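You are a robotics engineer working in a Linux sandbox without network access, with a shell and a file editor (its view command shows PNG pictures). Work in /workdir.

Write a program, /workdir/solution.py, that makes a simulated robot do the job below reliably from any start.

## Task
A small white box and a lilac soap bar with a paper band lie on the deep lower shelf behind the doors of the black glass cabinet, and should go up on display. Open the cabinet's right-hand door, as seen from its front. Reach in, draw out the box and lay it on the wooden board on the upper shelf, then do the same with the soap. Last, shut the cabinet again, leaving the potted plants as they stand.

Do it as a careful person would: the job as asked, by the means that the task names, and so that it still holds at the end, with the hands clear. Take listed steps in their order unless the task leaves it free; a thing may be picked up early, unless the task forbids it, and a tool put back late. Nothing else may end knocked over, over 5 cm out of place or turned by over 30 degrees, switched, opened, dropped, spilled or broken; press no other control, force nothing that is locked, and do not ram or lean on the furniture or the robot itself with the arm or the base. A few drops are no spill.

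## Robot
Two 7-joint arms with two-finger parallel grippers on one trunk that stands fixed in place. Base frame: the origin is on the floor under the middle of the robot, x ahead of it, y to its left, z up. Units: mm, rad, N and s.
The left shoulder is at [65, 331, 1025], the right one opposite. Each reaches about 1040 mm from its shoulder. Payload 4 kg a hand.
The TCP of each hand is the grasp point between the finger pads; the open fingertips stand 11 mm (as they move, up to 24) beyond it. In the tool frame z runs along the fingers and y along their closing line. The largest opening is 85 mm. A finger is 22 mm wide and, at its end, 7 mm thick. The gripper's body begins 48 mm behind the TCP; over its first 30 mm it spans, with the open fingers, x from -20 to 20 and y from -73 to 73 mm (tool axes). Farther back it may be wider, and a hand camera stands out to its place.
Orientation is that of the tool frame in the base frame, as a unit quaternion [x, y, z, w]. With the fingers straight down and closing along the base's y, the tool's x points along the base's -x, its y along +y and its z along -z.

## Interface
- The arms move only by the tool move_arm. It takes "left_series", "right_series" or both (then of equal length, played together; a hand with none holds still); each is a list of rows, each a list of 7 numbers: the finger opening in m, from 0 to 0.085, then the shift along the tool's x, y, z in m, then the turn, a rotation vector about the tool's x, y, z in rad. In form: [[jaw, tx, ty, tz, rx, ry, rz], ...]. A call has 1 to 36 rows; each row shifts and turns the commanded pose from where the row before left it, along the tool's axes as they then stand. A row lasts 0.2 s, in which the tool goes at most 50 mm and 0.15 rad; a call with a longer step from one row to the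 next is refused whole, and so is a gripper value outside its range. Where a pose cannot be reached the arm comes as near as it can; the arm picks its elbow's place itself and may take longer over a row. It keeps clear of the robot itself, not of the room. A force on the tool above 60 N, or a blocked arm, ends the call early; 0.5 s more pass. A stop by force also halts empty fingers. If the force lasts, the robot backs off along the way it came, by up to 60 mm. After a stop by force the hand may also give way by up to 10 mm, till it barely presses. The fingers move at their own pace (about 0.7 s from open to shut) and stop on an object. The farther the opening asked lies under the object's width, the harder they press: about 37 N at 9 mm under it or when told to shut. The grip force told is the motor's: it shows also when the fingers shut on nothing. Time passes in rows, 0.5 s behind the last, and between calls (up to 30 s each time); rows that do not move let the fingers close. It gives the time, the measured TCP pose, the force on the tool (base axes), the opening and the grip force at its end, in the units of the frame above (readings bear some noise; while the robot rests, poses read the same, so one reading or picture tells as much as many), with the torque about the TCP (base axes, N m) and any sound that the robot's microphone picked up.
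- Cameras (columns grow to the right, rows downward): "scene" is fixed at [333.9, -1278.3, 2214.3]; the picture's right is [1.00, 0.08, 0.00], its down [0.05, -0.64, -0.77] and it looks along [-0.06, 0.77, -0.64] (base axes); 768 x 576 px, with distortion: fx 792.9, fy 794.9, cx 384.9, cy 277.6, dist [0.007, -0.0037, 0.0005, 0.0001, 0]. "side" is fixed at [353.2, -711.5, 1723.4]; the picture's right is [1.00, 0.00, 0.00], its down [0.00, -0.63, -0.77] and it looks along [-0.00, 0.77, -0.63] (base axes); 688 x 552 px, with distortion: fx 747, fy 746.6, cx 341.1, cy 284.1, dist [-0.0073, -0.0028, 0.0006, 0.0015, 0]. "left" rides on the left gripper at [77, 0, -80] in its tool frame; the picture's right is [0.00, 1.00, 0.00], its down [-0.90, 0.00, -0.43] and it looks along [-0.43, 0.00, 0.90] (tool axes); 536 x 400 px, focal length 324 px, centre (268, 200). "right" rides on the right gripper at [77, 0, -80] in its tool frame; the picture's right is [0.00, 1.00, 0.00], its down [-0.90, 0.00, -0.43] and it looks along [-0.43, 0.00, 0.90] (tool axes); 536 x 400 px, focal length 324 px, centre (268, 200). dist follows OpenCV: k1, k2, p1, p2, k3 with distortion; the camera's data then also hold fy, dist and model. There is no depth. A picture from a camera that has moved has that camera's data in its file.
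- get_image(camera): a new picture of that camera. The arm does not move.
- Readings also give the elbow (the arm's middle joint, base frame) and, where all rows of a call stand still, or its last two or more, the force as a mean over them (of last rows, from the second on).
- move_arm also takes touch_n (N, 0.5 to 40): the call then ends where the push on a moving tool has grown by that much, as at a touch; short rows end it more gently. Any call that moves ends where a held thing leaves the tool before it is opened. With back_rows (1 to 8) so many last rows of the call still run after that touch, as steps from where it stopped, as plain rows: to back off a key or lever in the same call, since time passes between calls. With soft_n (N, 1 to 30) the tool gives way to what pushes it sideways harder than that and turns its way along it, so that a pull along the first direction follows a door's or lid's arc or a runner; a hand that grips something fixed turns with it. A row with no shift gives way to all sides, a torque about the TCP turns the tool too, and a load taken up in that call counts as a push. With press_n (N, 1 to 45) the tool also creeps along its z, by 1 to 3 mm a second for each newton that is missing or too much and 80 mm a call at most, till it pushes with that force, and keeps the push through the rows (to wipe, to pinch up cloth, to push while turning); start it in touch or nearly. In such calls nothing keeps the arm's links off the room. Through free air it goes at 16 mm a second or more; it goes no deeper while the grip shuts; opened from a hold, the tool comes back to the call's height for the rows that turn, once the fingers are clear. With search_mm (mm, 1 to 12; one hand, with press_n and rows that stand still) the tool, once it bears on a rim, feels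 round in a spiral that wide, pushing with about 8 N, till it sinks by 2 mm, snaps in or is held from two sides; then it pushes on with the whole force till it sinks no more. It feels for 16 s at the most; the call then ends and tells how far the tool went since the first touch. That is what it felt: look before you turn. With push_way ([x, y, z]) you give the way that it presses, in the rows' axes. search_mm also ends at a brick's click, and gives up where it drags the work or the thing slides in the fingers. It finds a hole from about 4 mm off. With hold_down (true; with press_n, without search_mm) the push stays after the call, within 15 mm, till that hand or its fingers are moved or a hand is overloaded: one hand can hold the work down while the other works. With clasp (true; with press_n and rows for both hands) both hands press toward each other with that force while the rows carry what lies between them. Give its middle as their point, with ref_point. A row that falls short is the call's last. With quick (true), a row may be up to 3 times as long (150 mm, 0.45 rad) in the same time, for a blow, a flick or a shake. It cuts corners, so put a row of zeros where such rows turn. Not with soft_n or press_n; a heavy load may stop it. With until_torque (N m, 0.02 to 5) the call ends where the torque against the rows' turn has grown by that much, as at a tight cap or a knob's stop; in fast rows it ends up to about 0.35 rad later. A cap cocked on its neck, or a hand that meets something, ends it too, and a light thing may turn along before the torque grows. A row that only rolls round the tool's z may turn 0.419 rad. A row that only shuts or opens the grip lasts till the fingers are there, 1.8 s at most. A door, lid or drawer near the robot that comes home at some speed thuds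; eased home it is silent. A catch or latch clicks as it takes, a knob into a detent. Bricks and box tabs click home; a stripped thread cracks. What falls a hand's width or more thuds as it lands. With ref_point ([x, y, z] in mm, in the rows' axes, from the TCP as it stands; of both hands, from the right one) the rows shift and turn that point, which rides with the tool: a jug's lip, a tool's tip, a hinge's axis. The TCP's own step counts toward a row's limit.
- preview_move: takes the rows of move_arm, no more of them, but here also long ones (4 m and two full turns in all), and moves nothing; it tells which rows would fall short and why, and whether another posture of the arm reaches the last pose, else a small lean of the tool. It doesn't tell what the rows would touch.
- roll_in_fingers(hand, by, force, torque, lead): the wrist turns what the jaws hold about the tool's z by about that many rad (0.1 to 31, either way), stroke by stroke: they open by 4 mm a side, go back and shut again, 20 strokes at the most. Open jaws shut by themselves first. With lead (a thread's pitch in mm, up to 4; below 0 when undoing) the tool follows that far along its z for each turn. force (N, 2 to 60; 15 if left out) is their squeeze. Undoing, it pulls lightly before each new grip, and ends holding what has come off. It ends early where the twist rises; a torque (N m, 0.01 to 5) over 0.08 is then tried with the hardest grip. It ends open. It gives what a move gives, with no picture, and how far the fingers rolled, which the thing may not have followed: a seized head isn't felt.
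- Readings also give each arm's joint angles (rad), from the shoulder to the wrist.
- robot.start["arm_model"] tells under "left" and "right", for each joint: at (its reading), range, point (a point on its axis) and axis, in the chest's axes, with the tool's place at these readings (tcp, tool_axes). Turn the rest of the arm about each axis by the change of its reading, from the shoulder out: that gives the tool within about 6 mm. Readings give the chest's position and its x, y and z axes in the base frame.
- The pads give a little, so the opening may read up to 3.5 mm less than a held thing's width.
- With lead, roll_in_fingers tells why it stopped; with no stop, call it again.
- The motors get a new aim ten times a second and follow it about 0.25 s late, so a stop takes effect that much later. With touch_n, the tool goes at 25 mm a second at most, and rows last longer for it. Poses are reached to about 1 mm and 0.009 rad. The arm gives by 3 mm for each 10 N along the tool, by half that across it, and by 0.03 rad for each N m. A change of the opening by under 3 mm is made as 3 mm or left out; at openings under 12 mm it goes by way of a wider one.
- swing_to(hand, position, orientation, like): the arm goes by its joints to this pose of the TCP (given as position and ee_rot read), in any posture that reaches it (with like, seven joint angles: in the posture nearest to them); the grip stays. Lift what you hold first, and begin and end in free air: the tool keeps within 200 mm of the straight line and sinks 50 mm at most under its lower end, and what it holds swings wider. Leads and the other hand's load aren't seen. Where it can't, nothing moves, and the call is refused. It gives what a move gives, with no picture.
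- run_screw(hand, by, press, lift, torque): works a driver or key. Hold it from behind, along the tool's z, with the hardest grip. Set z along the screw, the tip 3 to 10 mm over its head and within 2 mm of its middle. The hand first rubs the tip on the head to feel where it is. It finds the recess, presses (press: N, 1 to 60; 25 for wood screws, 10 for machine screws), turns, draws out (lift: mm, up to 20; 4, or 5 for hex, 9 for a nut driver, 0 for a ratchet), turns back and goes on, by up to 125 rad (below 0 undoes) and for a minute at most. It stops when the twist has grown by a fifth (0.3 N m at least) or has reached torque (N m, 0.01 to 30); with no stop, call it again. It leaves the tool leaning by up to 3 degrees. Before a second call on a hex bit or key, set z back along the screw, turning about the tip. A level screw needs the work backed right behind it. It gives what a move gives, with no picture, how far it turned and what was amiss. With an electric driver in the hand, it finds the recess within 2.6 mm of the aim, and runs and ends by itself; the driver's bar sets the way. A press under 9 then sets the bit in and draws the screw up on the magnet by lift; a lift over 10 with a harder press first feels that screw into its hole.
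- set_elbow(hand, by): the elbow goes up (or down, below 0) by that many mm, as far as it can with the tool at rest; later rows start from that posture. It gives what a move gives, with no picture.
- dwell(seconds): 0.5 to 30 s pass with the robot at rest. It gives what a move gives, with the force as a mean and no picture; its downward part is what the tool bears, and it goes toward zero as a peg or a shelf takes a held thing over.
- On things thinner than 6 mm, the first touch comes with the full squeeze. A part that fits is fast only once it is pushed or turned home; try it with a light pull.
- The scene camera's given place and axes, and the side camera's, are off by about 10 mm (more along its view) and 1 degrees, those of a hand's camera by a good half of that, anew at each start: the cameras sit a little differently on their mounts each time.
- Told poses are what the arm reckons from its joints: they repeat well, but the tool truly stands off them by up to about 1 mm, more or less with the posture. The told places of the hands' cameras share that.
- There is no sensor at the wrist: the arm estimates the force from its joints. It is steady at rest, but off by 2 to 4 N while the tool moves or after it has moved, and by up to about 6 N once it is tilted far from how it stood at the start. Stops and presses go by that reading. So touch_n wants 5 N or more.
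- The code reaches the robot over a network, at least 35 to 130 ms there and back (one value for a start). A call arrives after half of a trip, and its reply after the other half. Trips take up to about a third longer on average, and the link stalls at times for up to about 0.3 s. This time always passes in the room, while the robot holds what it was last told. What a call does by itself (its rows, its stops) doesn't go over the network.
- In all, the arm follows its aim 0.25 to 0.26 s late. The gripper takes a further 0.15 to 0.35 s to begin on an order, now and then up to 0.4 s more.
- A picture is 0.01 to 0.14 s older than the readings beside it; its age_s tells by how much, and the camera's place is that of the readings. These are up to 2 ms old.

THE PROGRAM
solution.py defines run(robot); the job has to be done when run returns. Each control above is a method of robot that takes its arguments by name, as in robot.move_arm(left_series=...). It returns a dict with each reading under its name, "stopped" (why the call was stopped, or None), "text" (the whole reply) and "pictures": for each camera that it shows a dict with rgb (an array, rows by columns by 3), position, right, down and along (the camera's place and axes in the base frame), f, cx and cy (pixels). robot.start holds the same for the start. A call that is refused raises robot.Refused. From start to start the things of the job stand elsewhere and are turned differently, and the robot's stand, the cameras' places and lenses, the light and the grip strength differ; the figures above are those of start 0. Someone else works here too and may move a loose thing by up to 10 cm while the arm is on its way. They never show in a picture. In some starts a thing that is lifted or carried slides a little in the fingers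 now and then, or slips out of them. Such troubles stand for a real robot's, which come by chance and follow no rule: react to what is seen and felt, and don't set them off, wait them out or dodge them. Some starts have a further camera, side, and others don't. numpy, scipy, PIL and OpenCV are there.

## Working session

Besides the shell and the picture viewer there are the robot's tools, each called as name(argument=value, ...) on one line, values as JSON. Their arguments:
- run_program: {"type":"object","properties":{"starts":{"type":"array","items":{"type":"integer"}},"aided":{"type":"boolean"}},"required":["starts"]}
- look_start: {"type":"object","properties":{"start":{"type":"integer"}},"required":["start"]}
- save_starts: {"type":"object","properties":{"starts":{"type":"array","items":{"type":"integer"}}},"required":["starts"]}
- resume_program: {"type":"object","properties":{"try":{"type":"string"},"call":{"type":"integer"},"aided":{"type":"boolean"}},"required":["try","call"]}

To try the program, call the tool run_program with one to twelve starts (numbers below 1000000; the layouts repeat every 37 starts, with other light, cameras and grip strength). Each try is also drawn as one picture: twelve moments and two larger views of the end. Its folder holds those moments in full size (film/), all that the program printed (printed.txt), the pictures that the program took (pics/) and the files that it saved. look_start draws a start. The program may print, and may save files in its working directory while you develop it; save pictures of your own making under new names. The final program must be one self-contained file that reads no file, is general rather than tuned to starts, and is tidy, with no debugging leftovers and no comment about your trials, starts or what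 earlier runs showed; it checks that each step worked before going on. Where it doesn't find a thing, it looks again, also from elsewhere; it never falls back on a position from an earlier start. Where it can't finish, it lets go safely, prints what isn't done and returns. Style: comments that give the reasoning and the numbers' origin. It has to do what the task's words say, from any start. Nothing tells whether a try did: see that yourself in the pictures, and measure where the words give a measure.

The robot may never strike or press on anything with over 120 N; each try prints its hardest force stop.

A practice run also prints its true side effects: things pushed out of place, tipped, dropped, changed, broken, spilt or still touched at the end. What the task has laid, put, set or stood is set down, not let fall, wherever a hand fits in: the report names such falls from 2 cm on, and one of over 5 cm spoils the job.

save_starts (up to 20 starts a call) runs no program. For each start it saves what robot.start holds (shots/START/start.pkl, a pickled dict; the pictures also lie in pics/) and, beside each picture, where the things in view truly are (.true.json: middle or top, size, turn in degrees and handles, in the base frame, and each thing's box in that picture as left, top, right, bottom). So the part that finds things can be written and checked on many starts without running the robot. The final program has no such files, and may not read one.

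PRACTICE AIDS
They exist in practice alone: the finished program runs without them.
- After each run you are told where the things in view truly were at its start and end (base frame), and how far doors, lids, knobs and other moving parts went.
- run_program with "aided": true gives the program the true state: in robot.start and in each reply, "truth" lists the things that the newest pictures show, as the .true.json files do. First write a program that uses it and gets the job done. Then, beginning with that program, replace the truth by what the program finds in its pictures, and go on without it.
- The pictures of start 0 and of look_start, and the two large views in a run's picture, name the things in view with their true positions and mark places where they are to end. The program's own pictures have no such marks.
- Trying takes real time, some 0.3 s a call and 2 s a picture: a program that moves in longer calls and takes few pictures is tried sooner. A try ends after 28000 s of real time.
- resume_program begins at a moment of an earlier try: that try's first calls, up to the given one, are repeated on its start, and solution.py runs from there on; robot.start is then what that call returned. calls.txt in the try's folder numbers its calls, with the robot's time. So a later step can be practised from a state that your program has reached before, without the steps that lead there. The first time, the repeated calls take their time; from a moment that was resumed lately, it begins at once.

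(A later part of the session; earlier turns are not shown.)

```bash
cd /workdir && cat p5_sight.py
```

```text
from collections import namedtuple
import cv2
from p4_body import *

# ---- Finding known shapes in pictures --------------------------------------------------------------------------------


class Edges:
    """Samples on the straight edges of a rigid thing, in its own frame.

    Each has its place, its direction, the normals of its two faces and a rounding. Its shade is 1 for a face lighter than
    what lies beyond, -1 for a darker one, else 0. Most edges count where they form the outline; an inner one counts
    wherever its second face shows."""

    def __init__(self, *parts):
        columns = (np.concatenate(column).astype(np.float32) for column in zip(*parts))
        self.point, self.along, self.faces, self.radius, self.shade, self.inner = columns

    def in_the_open(self, eye, boxes):
        """Those that show from an eye, with none of the boxes in between."""
        rays, _, shows = self.seen_from(eye)
        crossings = (boxes - eye) / (rays[:, None, None] + 1e-6)
        enter, leave = crossings.min(axis=2).max(axis=2), crossings.max(axis=2).min(axis=2)
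        through = (np.minimum(leave, 1) - np.maximum(enter, 0)) * np.linalg.norm(rays, axis=1, keepdims=True)
        shows &= through.max(axis=1) < 2
        return Edges([values[shows] for values in vars(self).values()])

    def seen_from(self, eye):
        """Rays from eyes to the samples, the edges' outward normals across the rays, and which samples count."""
        ray = self.point - eye[..., None, :]
        first, second = (np.einsum("...ni,ni->...n", ray, self.faces[:, k]) < 0 for k in (0, 1))
        normal = np.cross(self.along, ray)
        outward = np.einsum("...ni,ni->...n", normal, self.faces[:, 0] + self.faces[:, 1] * (1 - 2 * self.inner[:, None]))
        normal *= (np.sign(outward) / (np.sqrt(np.einsum("...i,...i", normal, normal)) + 1e-6))[..., None]
        return ray + normal * self.radius[:, None], normal, np.where(self.inner > 0, second, first != second)


def edge(start, end, faces, gap, radius=0.0, shade=0.0, inner=False):
    """Samples about gap mm apart on one edge."""
    start, end = np.array([start, end], float)
    count = int(np.linalg.norm(end - start) / gap) + 1
    points = start + (np.arange(count)[:, None] + 0.5) / count * (end - start)
    return (points,) + tuple(np.repeat([value], count, axis=0) for value in (unit(end - start), faces, radius, shade, inner))


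def block(low, high, gap, radius=0.0, shade=0.0, ways=(0, 1, 2)):
    """The edges of a block with rounded corners; they count where they form its outline."""
    corners, parts = np.array([low, high], float) + [[radius], [-radius]], []
    for way in ways:
        a, b = (way + 1) % 3, (way + 2) % 3
        for i, j in ((0, 0), (0, 1), (1, 0), (1, 1)):
            ends = corners.copy()
            ends[:, a], ends[:, b] = corners[i, a], corners[j, b]
            parts.append(edge(*ends, np.eye(3)[[a, b]] * [[2 * i - 1], [2 * j - 1]], gap, radius, shade))
    return parts


def sample(image, pixels):
    flat = pixels.reshape(-1, pixels.shape[-2], 2).astype(np.float32)
    values = cv2.remap(image, flat, None, cv2.INTER_LINEAR, borderMode=cv2.BORDER_REPLICATE)
    return values.reshape(pixels.shape[:-1] + image.shape[2:])


def grid(*steps):
    return np.stack(np.meshgrid(*steps), axis=-1).reshape(-1, len(steps))


def ramp(values, zero, one):
    return np.clip((values - zero) / (one - zero), 0, 1)


WHITE, LILAC, TAN, WOOD, CLAY, NO_CLAY = range(6)


class View:
    """A picture, prepared for finding edges, with its camera."""

    def __init__(self, picture):
        self.eye = np.array(picture["position"], float)
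        self.axes = Rotation.from_matrix(np.array([picture[k] for k in ("right", "down", "along")], float).T).as_matrix()
        self.focal = np.array([picture["f"], picture.get("fy", picture["f"])])
        self.centre = np.array([picture["cx"], picture["cy"]]) - 0.5
        rgb = np.ascontiguousarray(picture["rgb"], np.uint8)
        self.rgb = rgb  #DEV
        if "dist" in picture:
            matrix = np.vstack([np.c_[np.diag(self.focal), self.centre], [0, 0, 1]])
            rgb = cv2.undistort(rgb, matrix, np.array(picture["dist"], float))
        self.size, self.hidden = np.array(rgb.shape[1::-1]), np.zeros(rgb.shape[:2], np.uint8)

        # In logarithms, contrasts and hues don't depend on how bright the light is; the 16 tames the grain in the dark.
        tone = np.log(cv2.GaussianBlur(rgb.astype(np.float32), (0, 0), 0.8) + 16)
        self.slopes = [cv2.Sobel(tone, cv2.CV_32F, 1 - k, k, scale=1 / 8) for k in (0, 1)]
        strongest = np.argmax(np.hypot(*self.slopes), axis=2)[..., None]
        dx, dy = (np.take_along_axis(slope, strongest, axis=2)[..., 0] for slope in self.slopes)
        # Most of a picture is plain, so the median slope is its grain; an edge has to have twice that.
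        self.faint = max(0.014, 2.0 * float(np.median(np.hypot(dx, dy))))
        slopes = [(1000 * slope).astype(np.int16) for slope in (dx, dy)]
        blank = cv2.Canny(*slopes, 1000 * self.faint, 1800 * self.faint, L2gradient=True) == 0
        # For each of 12 directions: the distance to the nearest such edge, and how well a sample fits by mere chance.
        way = np.arctan2(dy, dx)
        masks = [blank | (np.abs(wrap(way - k * np.pi / 12, np.pi)) > 0.24) for k in range(12)]
        self.distances = np.array([cv2.distanceTransform(mask.astype(np.uint8), cv2.DIST_L2, 3) for mask in masks])
        some = np.minimum(self.distances[:, ::9, ::9], 99).reshape(12, 1, -1)
        self.chance = 0.05 + np.maximum(0, 1 - (some / np.arange(0.5, 60, dtype=np.float32)[:, None]) ** 2).mean(axis=2)

        # How much each pixel looks like each paint. The ramps run from grey to the things' own hues, wide enough for a
        # camera's colour cast. A channel above 5.52 (234 of 255) is nearly burnt out, and its hue says little.
        red, green, blue = np.moveaxis(tone, 2, 0)
        warm, purple, glare = red - blue, red + blue - 2 * green, 0.7 * ramp(np.maximum(red, blue), 5.52, 5.58)
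        white, tan = ramp(green, 4.5, 4.9) * ramp(warm, 0.3, 0.15) * ramp(purple, 0.16, 0.09), ramp(warm, 0.1, 0.25)
        lilac, clay = ramp(purple, 0.04, 0.11) * ramp(warm, 0.3, 0.15), ramp(red - green, 0.25, 0.42)
        self.paint = np.array([white, np.maximum(lilac, glare), np.maximum(tan, glare), np.maximum(tan, 0.3 * white),
                               clay, 1 - clay])

    def camera(self, origins, yaws, errors=None):
        """The camera, with its errors, as it stands in level frames (n)."""
        eye, axes = (self.eye, self.axes) if errors is None else corrected(self.eye, self.axes, errors)
        back = turn(np.multiply.outer(yaws, [0, 0, -1]))
        return np.einsum("...ij,...j->...i", back, eye - origins), back @ axes

    def painted(self, spots, paints, eye, axes):
        """For cameras (n) in a thing's frame: the log odds that spots on it have their paints."""
        _, (column, row), shows = self.pixels((spots - eye[..., None, :]) @ axes)
        # A matching spot speaks for the place by 1.65 to 1, another against it by 0.15 to 1.
        return (np.log(0.15 + 1.5 * self.paint[paints, row, column]) * shows).sum(axis=-1) - 30 * ~shows.any(axis=-1)

    def pixels(self, rays):
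        """Where rays in the camera's axes meet the picture, and whether they do so in the open."""
        focal, centre, size = (values.astype(rays.dtype) for values in (self.focal, self.centre, self.size))
        pixels = rays[..., :2] / np.maximum(rays[..., 2:], 1.0) * focal + centre
        inside = np.clip(pixels, 2, size - 3)
        column, row = np.moveaxis((inside + 0.5).astype(np.int32), -1, 0)
        return pixels, (column, row), (inside == pixels).all(axis=-1) & (rays[..., 2] > 20) & (self.hidden[row, column] == 0)

    def hide(self, clouds):
        """Leave out what lies behind convex bodies, each given by points in the base frame."""
        for rays in (np.asarray(clouds) - self.eye) @ self.axes:
            if rays[:, 2].max() > 20:
                rays[:, 2] = np.maximum(rays[:, 2], 10)
                cv2.fillConvexPoly(self.hidden, cv2.convexHull(np.rint(self.pixels(rays)[0]).astype(np.int32)), 1)

    def trace(self, edges, eye, axes):
        """Where the samples fall in the picture: pixels, cells, normals, depths, and which of them show."""
        rays, normals, shows = edges.seen_from(eye.astype(np.float32))
        rays, normals = rays @ axes.astype(np.float32), normals @ axes[..., :2].astype(np.float32)
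        pixels, cells, clear = self.pixels(rays)
        return pixels, cells, normals, rays[..., 2], shows & clear

    def evidence(self, edges, eye, axes, slack):
        """For cameras (n) in a thing's frame: the log odds that its edges are there, slack mm allowed, rather than clutter."""
        _, (column, row), normals, depth, shows = self.trace(edges, eye, axes)
        way = np.rint(np.arctan2(normals[..., 1], normals[..., 0]) * (12 / np.pi)).astype(np.int32) % 12
        width = 1.3 + slack * float(self.focal[0]) / np.maximum(depth, 20)
        fit = np.maximum(0, 1 - (self.distances[way, row, column] / width) ** 2)
        # A third of a true outline may be missing for want of contrast.
        return (np.log(0.35 + 0.65 * fit / self.chance[way, np.minimum(width, 59).astype(np.int32)]) * shows).sum(axis=-1)

    def offsets(self, pixels, normals, shade, reach):
        """How far along its normal each sample's edge lies in the picture, and the trust in that."""
        steps = np.arange(-int(reach) - 2, int(reach) + 3)
        dx, dy = (sample(slope, pixels[:, None] + steps[:, None] * normals[:, None]) for slope in self.slopes)
        x, y = normals[:, 0, None, None], normals[:, 1, None, None]
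        rise, slant = dx * x + dy * y, np.linalg.norm(dy * x - dx * y, axis=2)
        strength = np.linalg.norm(rise, axis=2) / 3 ** 0.5
        before, peak, after = strength[:, :-2], strength[:, 1:-1], strength[:, 2:]
        offset = steps[1:-1] + 0.5 * (after - before) / np.maximum(2 * peak - before - after, 1e-6)
        sound = (strength > slant) & (strength > 0.7 * self.faint) & (shade[:, None] * rise.sum(axis=2) <= 0)
        trust = ((peak >= before) & (peak > after) & sound[:, 1:-1]) * peak / (peak + 2 * self.faint)
        trust = trust * np.maximum(0, 1 - (offset / (reach + 0.5)) ** 2) ** 2
        best = np.arange(len(trust)), trust.argmax(axis=1)
        return np.where(trust[best] > 0, offset[best], 0), trust[best]


def climb(score, guesses, spread, slack, rng, rounds=5, kept=60, brood=12):
    """Keeps the best guesses and scatters new ones round them, ever closer. Gives the last ones, the best first."""
    for k in range(rounds + 1):
        scores = np.concatenate([score(guesses[i:i + 500], slack * 0.65 ** k) for i in range(0, len(guesses), 500)])
        best = guesses[np.argsort(-scores)[:kept]]
        scatter = rng.normal(size=(len(best) * brood, best.shape[1])) * spread * 0.65 ** k
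        guesses = np.concatenate([best, best.repeat(brood, axis=0) + scatter])
    return best


def settle(sights, guess, prior, doubt, reaches=(6, 4, 3, 2, 2, 1.5)):
    """Least squares of edges against pictures. sights(values) lists (view, edges, eye, axes) for values (n, count).

    Gives the values, their standard errors, and for each sight the samples that were found and that should show."""
    values, nudges = np.array(guess, float), np.vstack([np.zeros(len(guess)), np.diag(doubt) * 0.02])
    for reach in reaches:
        information, pull, tally = np.eye(len(values)), (prior - values) / doubt, []
        for view, edges, eye, axes in sights(values + nudges):
            pixels, _, normals, _, shows = view.trace(edges, eye, axes)
            shows = shows[0]
            if not shows.any():
                tally.append((0, 0))
                continue
            pixels, normals = pixels[:, shows], unit(normals[0, shows])
            offset, trust = view.offsets(pixels[0], normals, edges.shade[shows], reach)
            slope = ((pixels[1:] - pixels[0]) * normals).sum(axis=2) / 0.02
            information += (slope * trust) @ slope.T
            pull += slope @ (trust * offset)
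            tally.append(((trust > 0.1).sum(), shows.sum()))
        values = values + np.linalg.solve(information, pull) * doubt
    return values, np.sqrt(np.diag(np.linalg.inv(information))) * doubt, np.array(tally)


def corrected(eye, axes, errors):
    """A camera after shifts (mm) and turns (rad) along its own axes, errors (n, 6)."""
    return eye + errors[..., :3] @ axes.T, axes @ turn(errors[..., 3:])


def pad_edges(opening):
    """The edges of both finger pads as the hand's own camera sees them, in the tool frame. A pad is 37.5 mm long."""
    half, tip, parts = opening / 2, tip_reach(opening), []
    x, y, z = np.eye(3)
    for side in (-1, 1):
        face, inner, outer = side * (half + np.array([-0.4, 0.9, 6.1]))
        parts += [edge((11, inner, tip - 37.3), (11, inner, tip - 3.5), (-side * y, x), 3, shade=1, inner=True),
                  edge((11, outer, tip - 37.3), (11, outer, tip - 3.5), (side * y, x), 3, inner=True),
                  edge((11, inner, tip - 3.5), (11, outer, tip - 3.5), (z, x), 1, inner=True),
                  edge((11, inner, tip - 37.3), (11, outer, tip - 37.3), (-z, x), 1, inner=True),
                  edge((-7, face, tip - 0.2), (7, face, tip - 0.2), (z, -side * y), 3, inner=True),
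                  edge((-10.8, face, tip - 29), (-10.8, face, tip - 5), (-x, -side * y), 3, inner=True)]
    return Edges(*parts)


def finger_hulls(opening):
    """Convex bodies that cover the fingers and their links, to blank them out of the hand's own picture."""
    half, tip = opening / 2, tip_reach(opening)
    sections = [[(11.8, half - 1.2, half + 7, tip + 0.8), (11.8, half - 1.2, half + 7, tip - 39)],
                [(8, half, half + 12, tip - 6), (9, half, half + 17, tip - 40)],
                [(14.5, half + 1, half + 19, tip - 38), (20, 4, 32, -70)],
                [(14.5, half + 10, half + 24, tip - 44), (14.5, 30, 75, -60)]]
    return np.array([[(a * x, side * y, z) for x, *ys, z in pair for y in ys for a in (-1, 1)]
                     for pair in sections for side in (-1, 1)])


# How far a camera may be off its given place, along and about its own axes: about 10 mm and 1 degree for a fixed one,
# and a good half of that on a hand. Once a hand's camera is fitted to its pads, the arm's own error is left.
FIXED_DOUBT = np.array([7, 7, 14, 0.01, 0.01, 0.01])
MOUNT_DOUBT = np.array([3.5, 3.5, 7.0, 0.006, 0.006, 0.006])
HAND_DOUBT = np.array([1, 1, 1, 0.004, 0.004, 0.004])


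def fit_mount(view, pads, eye, axes, rng):
    """Where a hand's camera truly sits, from the pads in its picture: the share of their edges found, its eye and its axes."""
    def score(errors, slack):
        return view.evidence(pads, *corrected(eye, axes, errors), slack) - ((errors / MOUNT_DOUBT) ** 2).sum(axis=1)

    guesses = rng.normal(size=(2500, 6)) * MOUNT_DOUBT * [1.6, 1.6, 1.6, 0.5, 0.5, 0.5]
    guess = climb(score, guesses, MOUNT_DOUBT * [0.4, 0.4, 0.5, 0.3, 0.3, 0.3], 2.0, rng, 4, 40)[0]
    errors, _, ((found, shown),) = settle(lambda errors: [(view, pads) + corrected(eye, axes, errors)],
                                          guess, np.zeros(6), MOUNT_DOUBT)
    return (found / max(shown, 1),) + corrected(eye, axes, errors)


# What shows of the cabinet, measured on pictures of it: low corner, high corner, rounding, shade, and the ways that the
# edges run. A door leaf is a black frame with two upright bars and the handle; the carcass takes in the mirrored left
# door, the posts, the roof, the lower shelf, the tray, the sign and the pale walls.
LEAF = [((1, 3, 750), (10, 17, 1344), 0, -1, [2]), ((1, 318, 750), (10, 333, 1344), 0, -1, [2]),
        ((1, 17, 749), (10, 318, 751), 0, -1, [1]), ((1, 17, 1328), (10, 318, 1344), 0, -1, [1]),
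        ((-0.4, 157, 751), (5.8, 163.2, 1225), 3, -1, [2]), ((-0.4, 172.8, 751), (5.8, 179, 1225), 3, -1, [2]),
        ((-33.7, 320.2, 1012), (-26.3, 327.6, 1104), 3.6, 0, [2]),
        ((-24, 320.2, 999.5), (0, 327.6, 1007), 3.6, 0, [0]), ((-24, 320.2, 1109), (0, 327.6, 1116.5), 3.6, 0, [0])]
POSTS = [((9, -22.3, 335), (30.4, -1.5, 1354), 0, -1, [2]), ((407, -22.3, 335), (428.4, -1.5, 1354), 0, -1, [2])]
CARCASS = POSTS + [((a, 672 - e, c), (d, 672 - b, f), *rest) for (a, b, c), (d, e, f), *rest in POSTS + LEAF] + [
    ((-4, -29.5, 1354), (433, 701.5, 1419), 0, -1, [0, 1]), ((20, -12.5, 712), (428, 684.5, 743), 0, 0, [0, 1]),
    ((21, -9.5, 302), (412, 681.5, 340), 0, -1, [0, 1]), ((5, 419, 419), (7, 653, 708), 0, 1, [1, 2]),
    ((410, -1.5, 743), (420, 678, 1354), 0, 1, [1]), ((30, 678, 743), (410, 688, 1354), 0, 1, [0])]
OPAQUE = np.array([piece[:2] for piece in CARCASS + LEAF if not piece[2]], float)


def edges_of(pieces, gap):
    """The handle, which alone stands 20 mm out, matters most and gets three times the samples."""
    return Edges(*[part for low, high, *rest in pieces for part in block(low, high, gap / 3 if low[0] < -20 else gap, *rest)])


def cameras_in(view, places, errors=None):
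    """A view's camera, with its errors, in the frames of cabinets whose handles stand at places (n, [x, y, yaw])."""
    eye, axes = view.camera(places * [1, 1, 0], places[:, 2], errors)
    return eye + HANDLE * [1, 1, 0], axes


def find_cabinet(views, rng, place=None):
    """Fits the shut cabinet to views, near a place or anywhere before the robot.

    Gives the place, and for each view the edge samples that were found and that should show."""
    if place is None:
        # Every place from which a hand can reach the handle, with the front turned up to 70 degrees either way.
        coarse = edges_of(CARCASS + LEAF, 90)

        def rough_odds(places, slack):
            return sum(view.evidence(coarse, *cameras_in(view, places), slack + view.doubt[2]) for view in views)

        places = grid(np.arange(250, 851, 30), np.arange(-500, 701, 30), np.arange(-1.2, 1.21, 0.08))
        place = climb(rough_odds, places, [15, 15, 0.04], 24, rng, 3)[0]
    fine = edges_of(CARCASS + LEAF, 25)
    shown = [fine.in_the_open(cameras_in(view, place[None])[0][0], OPAQUE) for view in views]

    def odds(places, slack):
        return sum(view.evidence(edges, *cameras_in(view, places), slack + view.doubt[2]) / view.doubt[0]
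                   for view, edges in zip(views, shown))

    def camera_errors(view, edges):
        def score(errors, slack):
            cameras = cameras_in(view, np.tile(place, (len(errors), 1)), errors)
            return view.evidence(edges, *cameras, slack) - ((errors / view.doubt) ** 2).sum(axis=1)

        return climb(score, rng.normal(size=(600, 6)) * view.doubt * 1.3, view.doubt * 0.4, view.doubt[2], rng, 5, 20, 8)[0]

    def sights(values):
        return [(view, shown[k]) + cameras_in(view, values[:, :3], values[:, 3 + 6 * k:9 + 6 * k])
                for k, view in enumerate(views)]

    # First the place, then each camera's own errors, then all of them together.
    place = climb(odds, place + rng.normal(size=(400, 3)) * [10, 10, 0.02], [5, 5, 0.01], 8, rng, 4, 20, 8)[0]
    errors = np.ravel([camera_errors(view, edges) for view, edges in zip(views, shown)])
    doubt = np.r_[40, 40, 0.1, np.ravel([view.doubt for view in views])]
    values, _, tally = settle(sights, np.r_[place, errors], np.r_[place, 0 * errors], doubt, (4, 3, 2, 2))
    return values[:3], tally


def find_pot(view, cabinet):
    """The log odds and the place (u, v, 0) of the clay pot that stands nearest to the doorway on the lower shelf."""
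    # The pot is a cone, 43 mm wide at its foot and 50 mm high: clay has to show on its near wall, and not round it.
    ways, heights = np.linspace(-1.3, 1.3, 9), np.linspace(4, 46, 8)
    wall = [level(way) * (21.5 + 0.15 * z) + [0, 0, z] for way in ways for z in heights]
    around = [level(1.2 * way) * radius + [0, 0, z] for way in ways for radius, z in ((26, 0), (20, 50))]
    around += [(0, side * (27 + 0.17 * z), z) for side in (-1, 1) for z in heights]
    places = grid(np.arange(50, 370, 3), np.arange(270, 400, 3), 0)
    feet = cabinet.to_base(places + [0, 0, LOWER])
    facing = np.arctan2(view.eye[1] - feet[:, 1], view.eye[0] - feet[:, 0])
    paints = np.repeat([CLAY, NO_CLAY], [len(wall), len(around)])
    odds = view.painted(np.array(wall + around), paints, *view.camera(feet, facing))
    return odds.max(), places[odds > odds.max() - 2].mean(axis=0)


# doubt is the place's standard error; shown, the share of the outline in view; found, the share of that with an edge.
Sighting = namedtuple("Sighting", "looks place odds doubt shown found")


class Looks:
    """A block's outline and the paint on its top, about its middle. A tan paper band may reach so far to either side."""

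    def __init__(self, size, rounding, paint, band=0.0):
        half, gap, (x, _, z) = size / 2, size[0] / 14, np.eye(3)
        parts = block(-half, half, gap, rounding)
        for side in (-1, 1) if band else ():
            ends = [(side * band, way * (half[1] - rounding), half[2]) for way in (-1, 1)]
            parts.append(edge(*ends, (side * x, z), gap, inner=True))
        self.size, self.edges = size, Edges(*parts)
        self.spots = np.array([(a, b, 1) for a in (-0.8, -0.65, -0.25, 0, 0.25, 0.65, 0.8) for b in (-0.7, 0, 0.7)]) * half
        self.paints = np.where(np.abs(self.spots[:, 0]) < band, TAN, paint)

    def odds(self, view, eye, axes, slack):
        return view.evidence(self.edges, eye, axes, slack) + view.painted(self.spots, self.paints, eye, axes)

    def find(self, view, camera, places, slack, rng):
        """The sighting at the best of places (u, v, yaw) or (u, v, yaw, lift, roll, pitch).

        camera(places) is the camera as the block would see it. Paint is quick to test, so it sifts the places first."""
        units = np.array([1, 1, 0.02, 1, 0.04, 0.03])[:places.shape[1]]
        places = places[np.argsort(-view.painted(self.spots, self.paints, *camera(places)))[:4000]]
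        place = climb(lambda places, slack: self.odds(view, *camera(places), slack),
                      places, 0.7 * slack * units, slack, rng, 6, 50, 10)[0]
        # From close by, 2 mm make more than 2 pixels.
        reaches = np.maximum([5, 3, 2, 2], min(700 / np.linalg.norm(camera(place)[0]), 4))
        place, doubt, ((found, shown),) = settle(lambda places: [(view, self.edges) + camera(places)],
                                                 place, place, 6 * units, reaches)
        odds = self.odds(view, *camera(place), 0.6)
        return Sighting(self, place, odds, doubt[:2].max(), self.shown(view, *camera(place)), found / max(shown, 1))

    def print_side(self, view, eye, axes):
        """For a block on its side: whether its printed face looks along (1) or against (-1) its y; 0 where neither face shows."""
        side = np.sign(eye[1])
        spots = grid(np.linspace(-0.36, 0.36, 15), side, np.linspace(-0.5, 0.5, 15)) * self.size / 2
        _, (column, row), shows = view.pixels((spots - eye) @ axes)
        if shows.mean() < 0.6 or abs(eye[1]) - self.size[1] / 2 < 0.2 * np.linalg.norm(eye):
            return 0.0
        # Letters fill about a sixth of the face's middle with edges; the underside is plain.
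        contrast = np.percentile(np.hypot(*view.slopes)[row, column, 0][shows], 85)
        print("     contrast %.3f faint %.3f" % (contrast, view.faint))  #DEV
        return side if contrast > 1.2 * view.faint else -side

    def shown(self, view, eye, axes):
        return view.trace(self.edges, eye, axes)[-1].sum() / self.edges.seen_from(eye)[2].sum()


BALL = unit(np.array([p for p in np.ndindex(3, 3, 3) if p != (1, 1, 1)]) - 1) * 1.05


class Eyes(Body):
    """Takes pictures. A hand's camera is fitted to its own finger pads till four fifths of their edges are found."""

    def __init__(self, robot):
        super().__init__(robot)
        self.mounts = {hand: (-1.0,) for hand in self.arms}

    def view(self, camera, picture=None):
        """A camera's picture with the robot itself blanked out."""
        view = View(picture or self.robot.get_image(camera=camera)["pictures"][camera])
        view.doubt = HAND_DOUBT if camera in self.arms else FIXED_DOUBT
        if camera in self.arms:
            (at, axes), opening = self.pose(camera), min(self.width(camera), 85.0)
            if self.mounts[camera][0] < 0.8 and not self.held:
                mount = fit_mount(view, pad_edges(opening), (view.eye - at) @ axes, axes.T @ view.axes, self.rng)
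                print("mount", camera, mount[:2])  #DEV
                self.mounts[camera] = max(self.mounts[camera], mount, key=lambda mount: mount[0])
            view.eye, view.axes = at + axes @ self.mounts[camera][1], axes @ self.mounts[camera][2]
            view.hide(finger_hulls(opening) @ axes.T + at)
        for hand in set(self.arms) - {camera}:
            at, radius = self.balls(hand)
            view.hide(at[:, None] + BALL * (radius[:, None, None] + 8))
        return view
```

```bash
cd /workdir && cat p6_door.py p7_things.py
```

```text
from p5_sight import *

# ---- The door --------------------------------------------------------------------------------------------------------

OTHER = {"left": "right", "right": "left"}
# The left door's handle stands only 24 mm beside the right one's. So the fingers come at 45 degrees from the right, open
# just 24 mm, over the last 45 mm in a straight line.
BAR_HEADING, BAR_OPENING, BAR_BACK = np.radians(45), 24.0, 45.0


class Cell(Eyes):
    """Knows where the cabinet stands and how far its door is open, and works the door with the right hand."""

    def __init__(self, robot):
        super().__init__(robot)
        self.cabinet, self.door, self.things, self.first_views = None, 0.0, [], []
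        self.case = np.concatenate([CASE, POT_ZONE])
        self.way, self.open_grips, self.bar_offset, self.at_door = None, None, np.zeros(3), False

    def place_cabinet(self, views, anywhere=False):
        """Fit the cabinet to the first views and these; gives the edge samples found, and those that should show, in each."""
        place = None if anywhere else np.r_[self.cabinet.to_base(HANDLE)[:2], self.cabinet.yaw]
        (x, y, yaw), tally = find_cabinet(self.first_views + views, self.rng, place)
        self.cabinet = Frame(*Frame(x, y, yaw).to_base(-HANDLE)[:2], yaw)
        print("cabinet", self.cabinet.origin.round(1), np.degrees(yaw).round(2), tally.tolist())  #DEV
        return tally

    def locate(self):
        """Find the cabinet. Where the hands' cameras see too little of it, roll the hands either way and look again."""
        self.first_views = [self.view(camera, picture) for camera, picture in self.robot.start["pictures"].items()]
        for roll in (0.7, -0.7, None):
            found, shown = self.place_cabinet([], anywhere=True).T
            near = np.array([view.doubt is HAND_DOUBT for view in self.first_views])
            if found[near].sum() > max(100, 0.65 * shown[near].sum()):
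                return
            for hand in self.arms if roll else ():
                at, axes = self.aim[hand]
                self.glide(hand, [at], [axes @ about_z(roll)], 30, touch_n=8)
                self.first_views.append(self.view(hand))
                self.glide(hand, [at], [axes], 30)
        if found.sum() < 0.55 * shown.sum():
            raise Stuck("the cabinet wasn't found")

    def sight_door(self):
        """Measure the door's angle with the right hand's camera; tells whether the door was made out."""
        view, changes = self.view("right"), np.linspace(-0.3, 0.3, 401)
        cameras = view.camera(self.cabinet.origin, self.cabinet.yaw + self.door + changes)
        odds = view.evidence(edges_of(LEAF, 12), *cameras, 0.5)
        # The angle at which the hand left the door stands unless another is clearly better. 0.012 rad are 4 mm at the handle.
        change = changes[np.argmax(odds - 25 * (np.abs(changes) > 0.012))]
        print("door seen %.1f change %.1f odds %.0f next %.0f" % (np.degrees(self.door), np.degrees(change), odds.max(), odds[np.abs(changes - change) > 0.02].max()))  #DEV
        if odds.max() > 70 and abs(change) > 0.012:
            self.door, self.bar_offset = max(self.door + change, 0.0), np.zeros(3)
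        return odds.max() > 70

    def space(self, hand, opening=None, door=None, alone=False, touching=False, overhead=MONSTERA):
        """The room for an arm: alone, without the other arm but for its shoulder; touching, where the fingers are at
        work."""
        at, radius = self.balls(OTHER[hand])
        other = (at[:9], radius[:9]) if alone else (at, radius)
        leaf = self.cabinet.turned(self.door if door is None else door)
        opening = self.jaw[hand] if opening is None else opening
        solids = [(self.cabinet, np.concatenate([STAND, self.case, ROOM, overhead])), (leaf, DOOR)]
        solids += [thing.solid(self.cabinet) for thing in self.things if thing.centre is not None]
        if touching:
            return Space(self.arms[hand], [], other, opening, touchable=solids)
        load = self.held.balls() if self.held and self.held.hand == hand else ()
        return Space(self.arms[hand], solids + [(leaf, NEAR_HANDLE)], other, opening, load)

    def duck(self, hand):
        """A wrist that starts among the monstera's low leaves goes straight down first, and back if need be."""
        at, radius = self.balls(hand)
        near = box_distance(self.cabinet.from_base(at), MONSTERA[1:2]) - radius < 25
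        if near.any():
            space, (position, axes) = self.space(hand, overhead=MONSTERA[:1]), self.aim[hand]
            depth = (at[:, 2] + radius)[near].max() - MONSTERA[1, 0, 2] + 25
            shifts = np.array([(-back, 0, -depth) for back in (0, 20, 40, 70)]) @ self.cabinet.rot.T
            ways_out = straight((position, axes), (position + shifts, np.array([axes] * 4)))
            lines, follows = space.arm.track(np.tile(self.joints(hand), (4, 1)), *ways_out)
            rooms = np.minimum(space.clearance(lines), 30).mean(axis=1) - 100 * ~follows.all(axis=1) - np.arange(4)
            print("duck", hand, depth, rooms)  #DEV
            self.shift(hand, shifts[np.argmax(rooms)], 15)

    def make_way(self, hand, balls, doors=()):
        """Move an idle arm out of the room that the other arm and the door will sweep."""
        arm = self.arms[hand]
        swept = Space(arm, [(self.cabinet.turned(angle), np.concatenate([DOOR, NEAR_HANDLE])) for angle in doors], balls)
        if swept.clearance(self.joints(hand))[0] > 28:
            return
        count = 16000
        for _ in range(3):
            # Places to wait are drawn round the present posture and round the one that the arm began in.
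            anywhere = self.rng.uniform(arm.easy_low, arm.easy_high, (count, 7))
            known = np.array([self.joints(hand), self.robot.start[hand + "_joint angles"]])[np.arange(count) % 2]
            goals = np.clip(known + (anywhere - known) * self.rng.random((count, 1)), arm.easy_low + 0.1, arm.easy_high - 0.1)
            goals = goals[self.space(hand).clearance(goals) > 30]
            goals = goals[swept.clearance(goals) > 30]
            print('make way', len(goals))  #DEV
            if self.travel(self.space(hand), goals[:400]) is not None:
                return
        raise Stuck(f"the {hand} arm finds no place to wait")

    def bar_pose(self, angle, way, back=0.0):
        """Tool poses that hold the handle's bar 11 mm inside the foremost corner of the pads, or so far back from it.

        The bar is round, so it can turn in the fingers by a rate of the door's angle, which spares the wrist."""
        pitch, up, rate = np.transpose(way)
        leaf, heading = self.cabinet.turned(angle), np.clip(BAR_HEADING + rate * angle, -1.0, 1.0)
        corner = 24 * np.cos(pitch) + 11 * np.sin(pitch)
        place = HANDLE + self.bar_offset - level(heading) * (corner - 11 + back)[..., None]
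        place = place + np.multiply.outer(15 * np.sin(pitch) + 12, [0, 0, 1])
        return leaf.to_base(place), leaf.rot @ aimed(heading, pitch, up)

    def bar_poses(self, angles, back=0.0):
        return map(np.array, zip(*(self.bar_pose(angle, self.way, back) for angle in angles)))

    def door_ways(self, widest, let_go):
        """The widest angle to which the arm can swing the door, with its paths and ways (pitch, camera side, rate).

        Many ways are followed together, 5 degrees at a time. To let go at the end, the hand must be able to back off."""
        arm, grips = self.arms["right"], []
        for pitch in np.radians([0, 20, 35, 45, 55]):
            for up in (1, -1):
                grips += [np.r_[q, pitch, up, 0] for q in arm.postures(*self.bar_pose(0, (pitch, up, 0), BAR_BACK), 36)]
        grips = np.reshape(grips, (-1, 10))
        space = self.space("right", BAR_OPENING, 0, alone=True)
        grips = grips[arm.easy(grips[:, :7]) & (space.clearance(grips[:, :7]) > 15)]
        if not len(grips):
            raise Stuck("the handle is out of reach")
        grips = grips[self.rng.integers(len(grips), size=2500)]
        paths, ways, best = grips[:, None, :7], grips[:, 7:], None
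        ways[:, 2] = self.rng.uniform(-1.8, 0.2, len(ways))
        for angle in np.arange(0, widest + 0.01, np.radians(5)):
            space = self.space("right", 8.0, angle, alone=True, touching=True)
            q, good = arm.refine(paths[:, -1], *self.bar_pose(angle, ways), 8)
            good &= arm.easy(q) & (space.clearance(q) > (20 if angle > 0.2 else 5))
            paths, ways = np.concatenate([paths, q[:, None]], axis=1)[good], ways[good]
            if len(ways) < 4:
                break
            free = np.ones(len(ways), bool)
            if let_go:
                q, free = arm.refine(paths[:, -1], *self.bar_pose(angle, ways, BAR_BACK), 8)
                free &= arm.easy(q) & (space.clearance(q) > 20)
            if free.sum() >= 4:
                best = angle, paths[free], ways[free]
        if best is None:
            raise Stuck("the door can't be swung from here")
        return best

    def ease(self, axes):
        """Shift the grip point so that the force along these axes of the door dies down."""
        force = self.force("right") @ self.cabinet.turned(self.door).rot * axes
        # The arm gives by 0.15 mm a newton across the tool; up to 3 N are the error of the force reading.
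        self.bar_offset = self.bar_offset + 0.15 * (force - np.clip(force, -3, 3))

    def to_bar(self, back, step=15.0, **options):
        return self.glide("right", *self.bar_poses([self.door], back), step, **options)

    def take_handle(self):
        """From just before the handle: look at it, go in and grip its bar, which is 8 mm thick."""
        for _ in range(4):
            self.grip("right", BAR_OPENING)
            if self.door > 0:
                self.sight_door()
            else:
                self.place_cabinet([self.view("right")])
            self.to_bar(BAR_BACK)
            if not self.to_bar(0.0, 5, touch_n=8) and 5 < self.grip("right", 0) < 12:
                print("handle", self.width("right"), self.force("right"))  #DEV
                self.ease([self.door == 0, 1, 1])
                self.at_door = True
                return
            self.leave_handle()
        raise Stuck("the handle can't be gripped")

    def leave_handle(self):
        self.grip("right", BAR_OPENING)
        self.at_door = False
        self.to_bar(BAR_BACK)

    def swing_part(self, angles, **options):
        """One call along the door's arc; tells whether the door came along."""
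        stopped = self.send("right", *self.bar_poses(angles), loaded=True, **options)
        if stopped:
            angles = np.linspace(self.door, angles[-1], 100)
            angles = angles[[np.argmin(np.linalg.norm(next(self.bar_poses(angles)) - self.pose("right")[0], axis=1))]]
        self.door = max(angles[-1], 0.0)
        print("door %.1f" % np.degrees(self.door), (self.force("right") @ self.cabinet.turned(self.door).rot).round(1), self.width("right"), self.bar_offset.round(1), self.now.get("heard"))  #DEV
        return not stopped and self.width("right") > 4

    def swing_door(self, angle, step=3.0):
        """Swing to an angle, step degrees in a row. Where the door doesn't follow, find it again and take a new grip."""
        for _ in range(3):
            angles = np.linspace(self.door, angle, int(np.degrees(abs(angle - self.door)) / step) + 2)[1:]
            for part in np.array_split(angles, (len(angles) + 7) // 8):
                if not self.swing_part(part):
                    break
                self.ease([0, 1, 1])
            else:
                return
            self.leave_handle()
            self.sight_door()
            self.take_handle()
        raise Stuck("the door doesn't follow the hand")

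    def open_door(self, let_go):
        """Open to about a right angle; wider where the right arm is to let go and work past the door itself."""
        for hand in self.arms:
            self.duck(hand)
        widest, paths, ways = self.door_ways(np.radians(100 if let_go else 90), let_go)
        costs = 300 * np.abs(ways[:, 2])
        self.jaw["right"] = BAR_OPENING
        plan = self.search(self.space("right", alone=True), paths[:, 0], costs, 30.0)
        if plan is None:
            raise Stuck("no way to the handle")
        k = np.argmin(sweep(paths[:, 0], plan[0][-1]) + 0.01 * costs)
        self.make_way("left", self.balls("right", np.vstack([plan[0][::4], paths[k, ::2]])), np.linspace(0.2, widest, 7))
        if not self.follow(self.space("right"), *plan) and self.travel(self.space("right"), paths[k, :1]) is None:
            raise Stuck("no way to the handle")
        self.way, self.open_grips = ways[k], (paths[:, -1], ways)
        print("way", np.degrees(widest), self.way)  #DEV
        self.take_handle()
        # Slowly off the catch, then faster.
        self.swing_door(np.radians(4), 1.0)
        self.swing_door(widest)
        if let_go:
            self.leave_handle()

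    def shut_door(self):
        """Ease the door home, harder each time that it isn't seen or heard to be shut, and take the hand away."""
        if not self.at_door:
            q, ways = self.open_grips
            q, good = self.arms["right"].refine(q, *self.bar_pose(self.door, ways, BAR_BACK), 8)
            self.jaw["right"] = BAR_OPENING
            k = self.travel(self.space("right"), q[good])
            if k is None:
                raise Stuck("no way back to the handle")
            self.way = ways[good][k]
            self.take_handle()
        angles = np.linspace(self.door, 0, 12)
        path = self.arms["right"].track(self.joints("right"), *self.bar_poses(angles))[0][0]
        self.make_way("left", self.balls("right", path), angles)
        for push in (10, 18, 28):
            self.swing_door(np.radians(3))
            # Aim a little beyond the frame, since the arm gives; the touch ends the push.
            self.swing_part(np.radians(np.linspace(2.5, -push / 10, 9)), touch_n=push)
            clicked = "click" in str(self.now.get("heard"))
            self.leave_handle()
            if self.sight_door() and self.door < 0.012 or clicked:
                self.door = 0.0
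                positions, axes = self.bar_pose(0.0, np.tile(self.way, (4, 1)), np.array([130.0, 110.0, 90.0, 70.0]))
                self.reach(self.space("right"), positions[:, None], axes[:, None])
                return
            self.take_handle()
        raise Stuck("the door doesn't stay shut")
from p6_door import *

# ---- The box, the soap and the board ---------------------------------------------------------------------------------

# The tool points down by 32 degrees: steep enough for the gripper's body to clear the shelf, flat enough for the wrist
# to pass under the glass. With the TCP 25.5 mm up, the fingertips' lower edges then end about 4 mm above the shelf.
PITCH, GRIP_HEIGHT = np.radians(32), 25.5
CORNERS = grid(*[(-0.5, 0.5)] * 3)
UNDERSIDE = grid(np.linspace(-0.5, 0.5, 9), np.linspace(-0.5, 0.5, 9), -0.5)
# Places (u, v, yaw) all over a shelf behind the right door.
SHELF_PLACES = grid(np.arange(25, 400, 12), np.arange(15, 400, 12), np.arange(18) * np.pi / 18)


class Thing:
    """A block in the cabinet, and what is known of it, in the cabinet's frame.

    Its centre is None while unknown. slope is the way its top rises; printed, the way its printed face looks while it lies
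    on its side. It counts as fallen from a slip till it has been laid flat again."""

    def __init__(self, name, size, rounding=0.5, paint=WHITE, band=0.0, squeeze=0.0):
        self.name, self.squeeze = name, squeeze
        self.flat = Looks(np.array(size, float), rounding, paint, band)
        self.on_side = Looks(self.flat.size[[0, 2, 1]], rounding, paint, band)
        self.looks, self.fallen, self.centre, self.yaw = self.flat, False, None, 0.0
        self.slope, self.printed = np.zeros(3), np.zeros(3)

    @property
    def tipped(self):
        return self.looks is self.on_side

    @property
    def size(self):
        return self.looks.size

    @property
    def foot(self):
        return self.centre[2] - self.size[2] / 2

    @property
    def top(self):
        return self.centre[2] + self.size[2] / 2

    def solid(self, cabinet):
        half = self.size / 2
        return cabinet.turned(self.yaw, self.centre), np.array([[-half, half]]) + [0, 0, self.centre[2]]

    def corners(self, margin=0.0):
        return (CORNERS * (self.size + 2 * margin)) @ about_z(self.yaw).T + self.centre

    def distance(self, points, taller=0.0):
        return block_distance(points, self.centre, np.asarray(self.yaw), self.size + [0, 0, taller])

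    def inset(self, points):
        """How far inside the outline, seen from above, all of the points (..., n, 3) lie."""
        return (self.size[:2] / 2 - np.abs((points - self.centre) @ about_z(self.yaw))[..., :2]).min(axis=(-1, -2))

    def is_near(self, centre, yaw, slack):
        if self.centre is None:
            return False
        return np.linalg.norm(self.centre - centre) < slack and abs(wrap(self.yaw - yaw, np.pi)) < 0.08


class Load:
    """A thing in the fingers, gripped by its long sides or across them, at a distance along from its middle."""

    def __init__(self, thing, hand, across, along):
        self.thing, self.hand, self.skew, self.width = thing, hand, across * np.pi / 2, thing.size[0 if across else 1]
        self.middle = np.array([-along, 0.0, thing.size[2] / 2 - GRIP_HEIGHT])
        self.front, self.opening = thing.size[1 if across else 0] / 2 - along, min(85.0, self.width + 16)

    def in_tool(self, points):
        """From the thing's own frame into the tool's."""
        return (points @ about_z(self.skew).T + self.middle) @ aimed(0.0, PITCH)

    def balls(self):
        size = self.thing.size
        ring = outline(np.zeros(3), np.zeros(()), np.maximum(size - size[2] + 6, 1))
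        return np.c_[self.in_tool(ring), np.full(len(ring), size[2] / 2 + 2)]


class Watcher(Cell):
    """Keeps track of the loose things with a hand's camera."""

    def __init__(self, robot):
        super().__init__(robot)
        # Sizes and roundings are measured on pictures. The box is a light carton that the full squeeze would crush: 10
        # N are many times its weight. The soap is solid, and heavier.
        self.box = Thing("box", (100, 40, 26), squeeze=10.0)
        self.soap = Thing("soap", (74.5, 50, 26), 3.7, LILAC, band=18.0, squeeze=24.0)
        self.board = Thing("board", (219, 139.2, 14), 3.5, WOOD)
        # The pot's place is taken from its clearest picture, once a fifth of its spots or so speak for it.
        self.things, self.pot_odds = [self.box, self.soap, self.board], 20.0

    def on_show(self, thing):
        """Whether a thing was laid on the board and still lies there, with no corner more than 8 mm over its edge."""
        if thing.centre is None or thing.fallen or self.board.centre is None:
            return False
        return abs(thing.foot - BOARD_TOP) < 5 and self.board.inset(thing.corners()) > -8

    def others(self, thing):
        return [other for other in self.things if other is not thing and other.centre is not None]

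    def camera_for(self, view, height):
        """Gives the view's camera in the frames of blocks with their middle at a height, for level or tilted places."""
        def camera(places):
            lift = places[..., 3] if places.shape[-1] > 3 else 0.0 * places[..., 0]
            centres = np.stack([places[..., 0], places[..., 1], height + lift], axis=-1)
            eye, axes = view.camera(self.cabinet.to_base(centres), places[..., 2] + self.cabinet.yaw)
            if places.shape[-1] == 3:
                return eye, axes
            back = turn(-places[..., 4:] @ np.eye(2, 3))
            return np.einsum("...ij,...j->...i", back, eye), back @ axes

        return camera

    def fit(self, view, looks, foot, places, slack):
        """The sighting of a level block on a foot, and its centre."""
        height = foot + looks.size[2] / 2
        sighting = looks.find(view, self.camera_for(view, height), places, slack, self.rng)
        return sighting, np.r_[sighting.place[:2], height]

    def fit_tilted(self, view, level_fit):
        """What has fallen may lean on the board's edge or on the other thing: try places along the same line of sight."""
        sighting, centre = level_fit
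        ray = self.cabinet.from_base(view.eye) - centre
        lifts = self.rng.uniform(-10, 28, (4000, 1))
        places = np.c_[sighting.place + lifts * ray / ray[2] * [1, 1, 0], lifts, np.zeros((4000, 2))]
        places += self.rng.normal(size=places.shape) * [4, 4, 0.08, 0, 0.22, 0.18]
        tilted = sighting.looks.find(view, self.camera_for(view, centre[2]), places, 4.0, self.rng)
        return tilted, np.r_[tilted.place[:2], centre[2] + tilted.place[3]]

    def rests(self, thing, fit):
        """Whether a fit has the thing lie on a shelf or another thing, neither sunk in nor afloat."""
        sighting, centre = fit
        yaw, _, roll, pitch = np.r_[sighting.place[2:], 0, 0, 0][:4]
        underside = centre + (UNDERSIDE * sighting.looks.size) @ (about_z(yaw) @ turn([roll, pitch, 0.0])).T
        upper = centre[2] > UPPER - 50
        gaps = [other.distance(underside[:, None]) for other in self.others(thing)]
        gaps = np.min(gaps + [underside[:, 2] - (UPPER if upper else LOWER)], axis=0)
        # A fit's height is good to about 6 mm. The points that are borne have to lie on both sides of the middle.
        borne = UNDERSIDE[gaps < (18 if upper and self.board.centre is None else 6), :2]
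        return gaps.min() > -6 and (borne <= 0).any(axis=0).all() and (borne >= 0).any(axis=0).all()

    def likeliest(self, view, thing, fits, may_tilt):
        """The best of level fits, or a tilted one where that is clearly better."""
        def weight(fit):
            return fit[0].odds - 100 * (not self.rests(thing, fit))

        best, flat = max(fits, key=weight), [fit for fit in fits if fit[0].looks is thing.flat]
        if may_tilt and flat:
            fit = self.fit_tilted(view, max(flat, key=lambda fit: fit[0].odds))
            tilt = np.hypot(*fit[0].place[4:])
            # On the board's edge, 14 mm high, even the box's length leans by 0.14 rad; on the other thing it may be level.
            if (0.09 < tilt < 0.8 or fit[0].place[3] > 18) and fit[0].found > 0.84 and weight(fit) > weight(best) + 8:
                return fit
        return best

    def search_shelf(self, view, thing, upper):
        """The likeliest place for a thing on one of the shelves. What has fallen may lie on its side."""
        feet = (LOWER,) if not upper else (UPPER,) if thing is self.board else (UPPER, BOARD_TOP)
        ways = (thing.flat, thing.on_side) if thing.fallen else (thing.flat,)
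        fits = [self.fit(view, looks, foot, SHELF_PLACES, 9.0) for looks in ways for foot in feet]
        return self.likeliest(view, thing, fits, thing.fallen)

    def sight(self, view, thing, upper):
        """Bring a thing's place up to date: it is found anew, confirmed, lost, or out of sight and left as it was."""
        best, centre = self.search_shelf(view, thing, upper)
        # Among so many places some clutter fits half-way, so a new place needs strong odds and most of its outline. To
        # confirm the known place, weaker ones will do.
        sure = best.odds > 40 and best.shown > 0.4 and best.found > 0.78 and best.doubt < 2 + 2 * thing.fallen
        if thing.centre is not None and (thing.centre[2] > UPPER) == upper and not (sure and thing.fallen):
            place = np.r_[thing.centre[:2], thing.yaw]
            fit = self.fit(view, thing.looks, thing.foot, place + self.rng.normal(size=(300, 3)) * [3, 3, 0.04], 3.0)
            near, near_centre = self.likeliest(view, thing, [fit], thing.slope.any())
            if not sure or best.odds < near.odds + 10:
                best, centre, sure = near, near_centre, near.odds > 15 and near.found > 0.65
                if sure and near.doubt > 2:
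                    print("    ", thing.name, "glimpsed", near[1:])  #DEV
                    return
                if not sure and thing.looks.shown(view, *self.camera_for(view, thing.centre[2])(place)) > 0.3:
                    print("    ", thing.name, "LOST", near[1:])  #DEV
                    thing.centre = None
        self.note(thing, best, sure)  #DEV
        if sure:
            thing.looks, thing.centre, thing.yaw = best.looks, centre, wrap(best.place[2], np.pi)
            yaw, _, roll, pitch = np.r_[best.place[2:], 0, 0, 0][:4]
            thing.slope = about_z(yaw) @ [-pitch, roll, 0.0]
            side = thing.tipped and best.looks.print_side(view, *self.camera_for(view, centre[2])(best.place[:3]))
            if side or not thing.tipped:
                thing.printed = side * level(yaw + np.pi / 2)

    def note(self, *args):  #DEV
        pass  #DEV

    def look(self, hand):
        """Take a picture and go through the things on the camera's side of the glass shelf."""
        view = self.view(hand)
        upper, loose = view.eye[2] > UPPER + 60, [self.box, self.soap]
        if self.held:
            at, axes = self.pose(hand)
            # The load is blanked out with some mm to spare, as it may have slid in the fingers.
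            view.hide([self.held.in_tool(CORNERS * (self.held.thing.size + [10, 8, 20]) - [0, 0, 6]) @ axes.T + at])
            loose.remove(self.held.thing)
        odds, place = find_pot(view, self.cabinet)
        if odds > self.pot_odds:
            print("     pot", place.round(), odds.round())  #DEV
            self.pot_odds, self.case = odds, np.concatenate([CASE, POT + place])
        if upper:
            # What lies on the board hides a part of its outline.
            hidden = view.hidden.copy()
            for thing in loose:
                if thing.centre is not None and thing.centre[2] > UPPER:
                    view.hide([self.cabinet.to_base(thing.corners(3.0))])
            self.sight(view, self.board, upper)
            view.hidden = hidden
        for thing in loose:
            self.sight(view, thing, upper)
```

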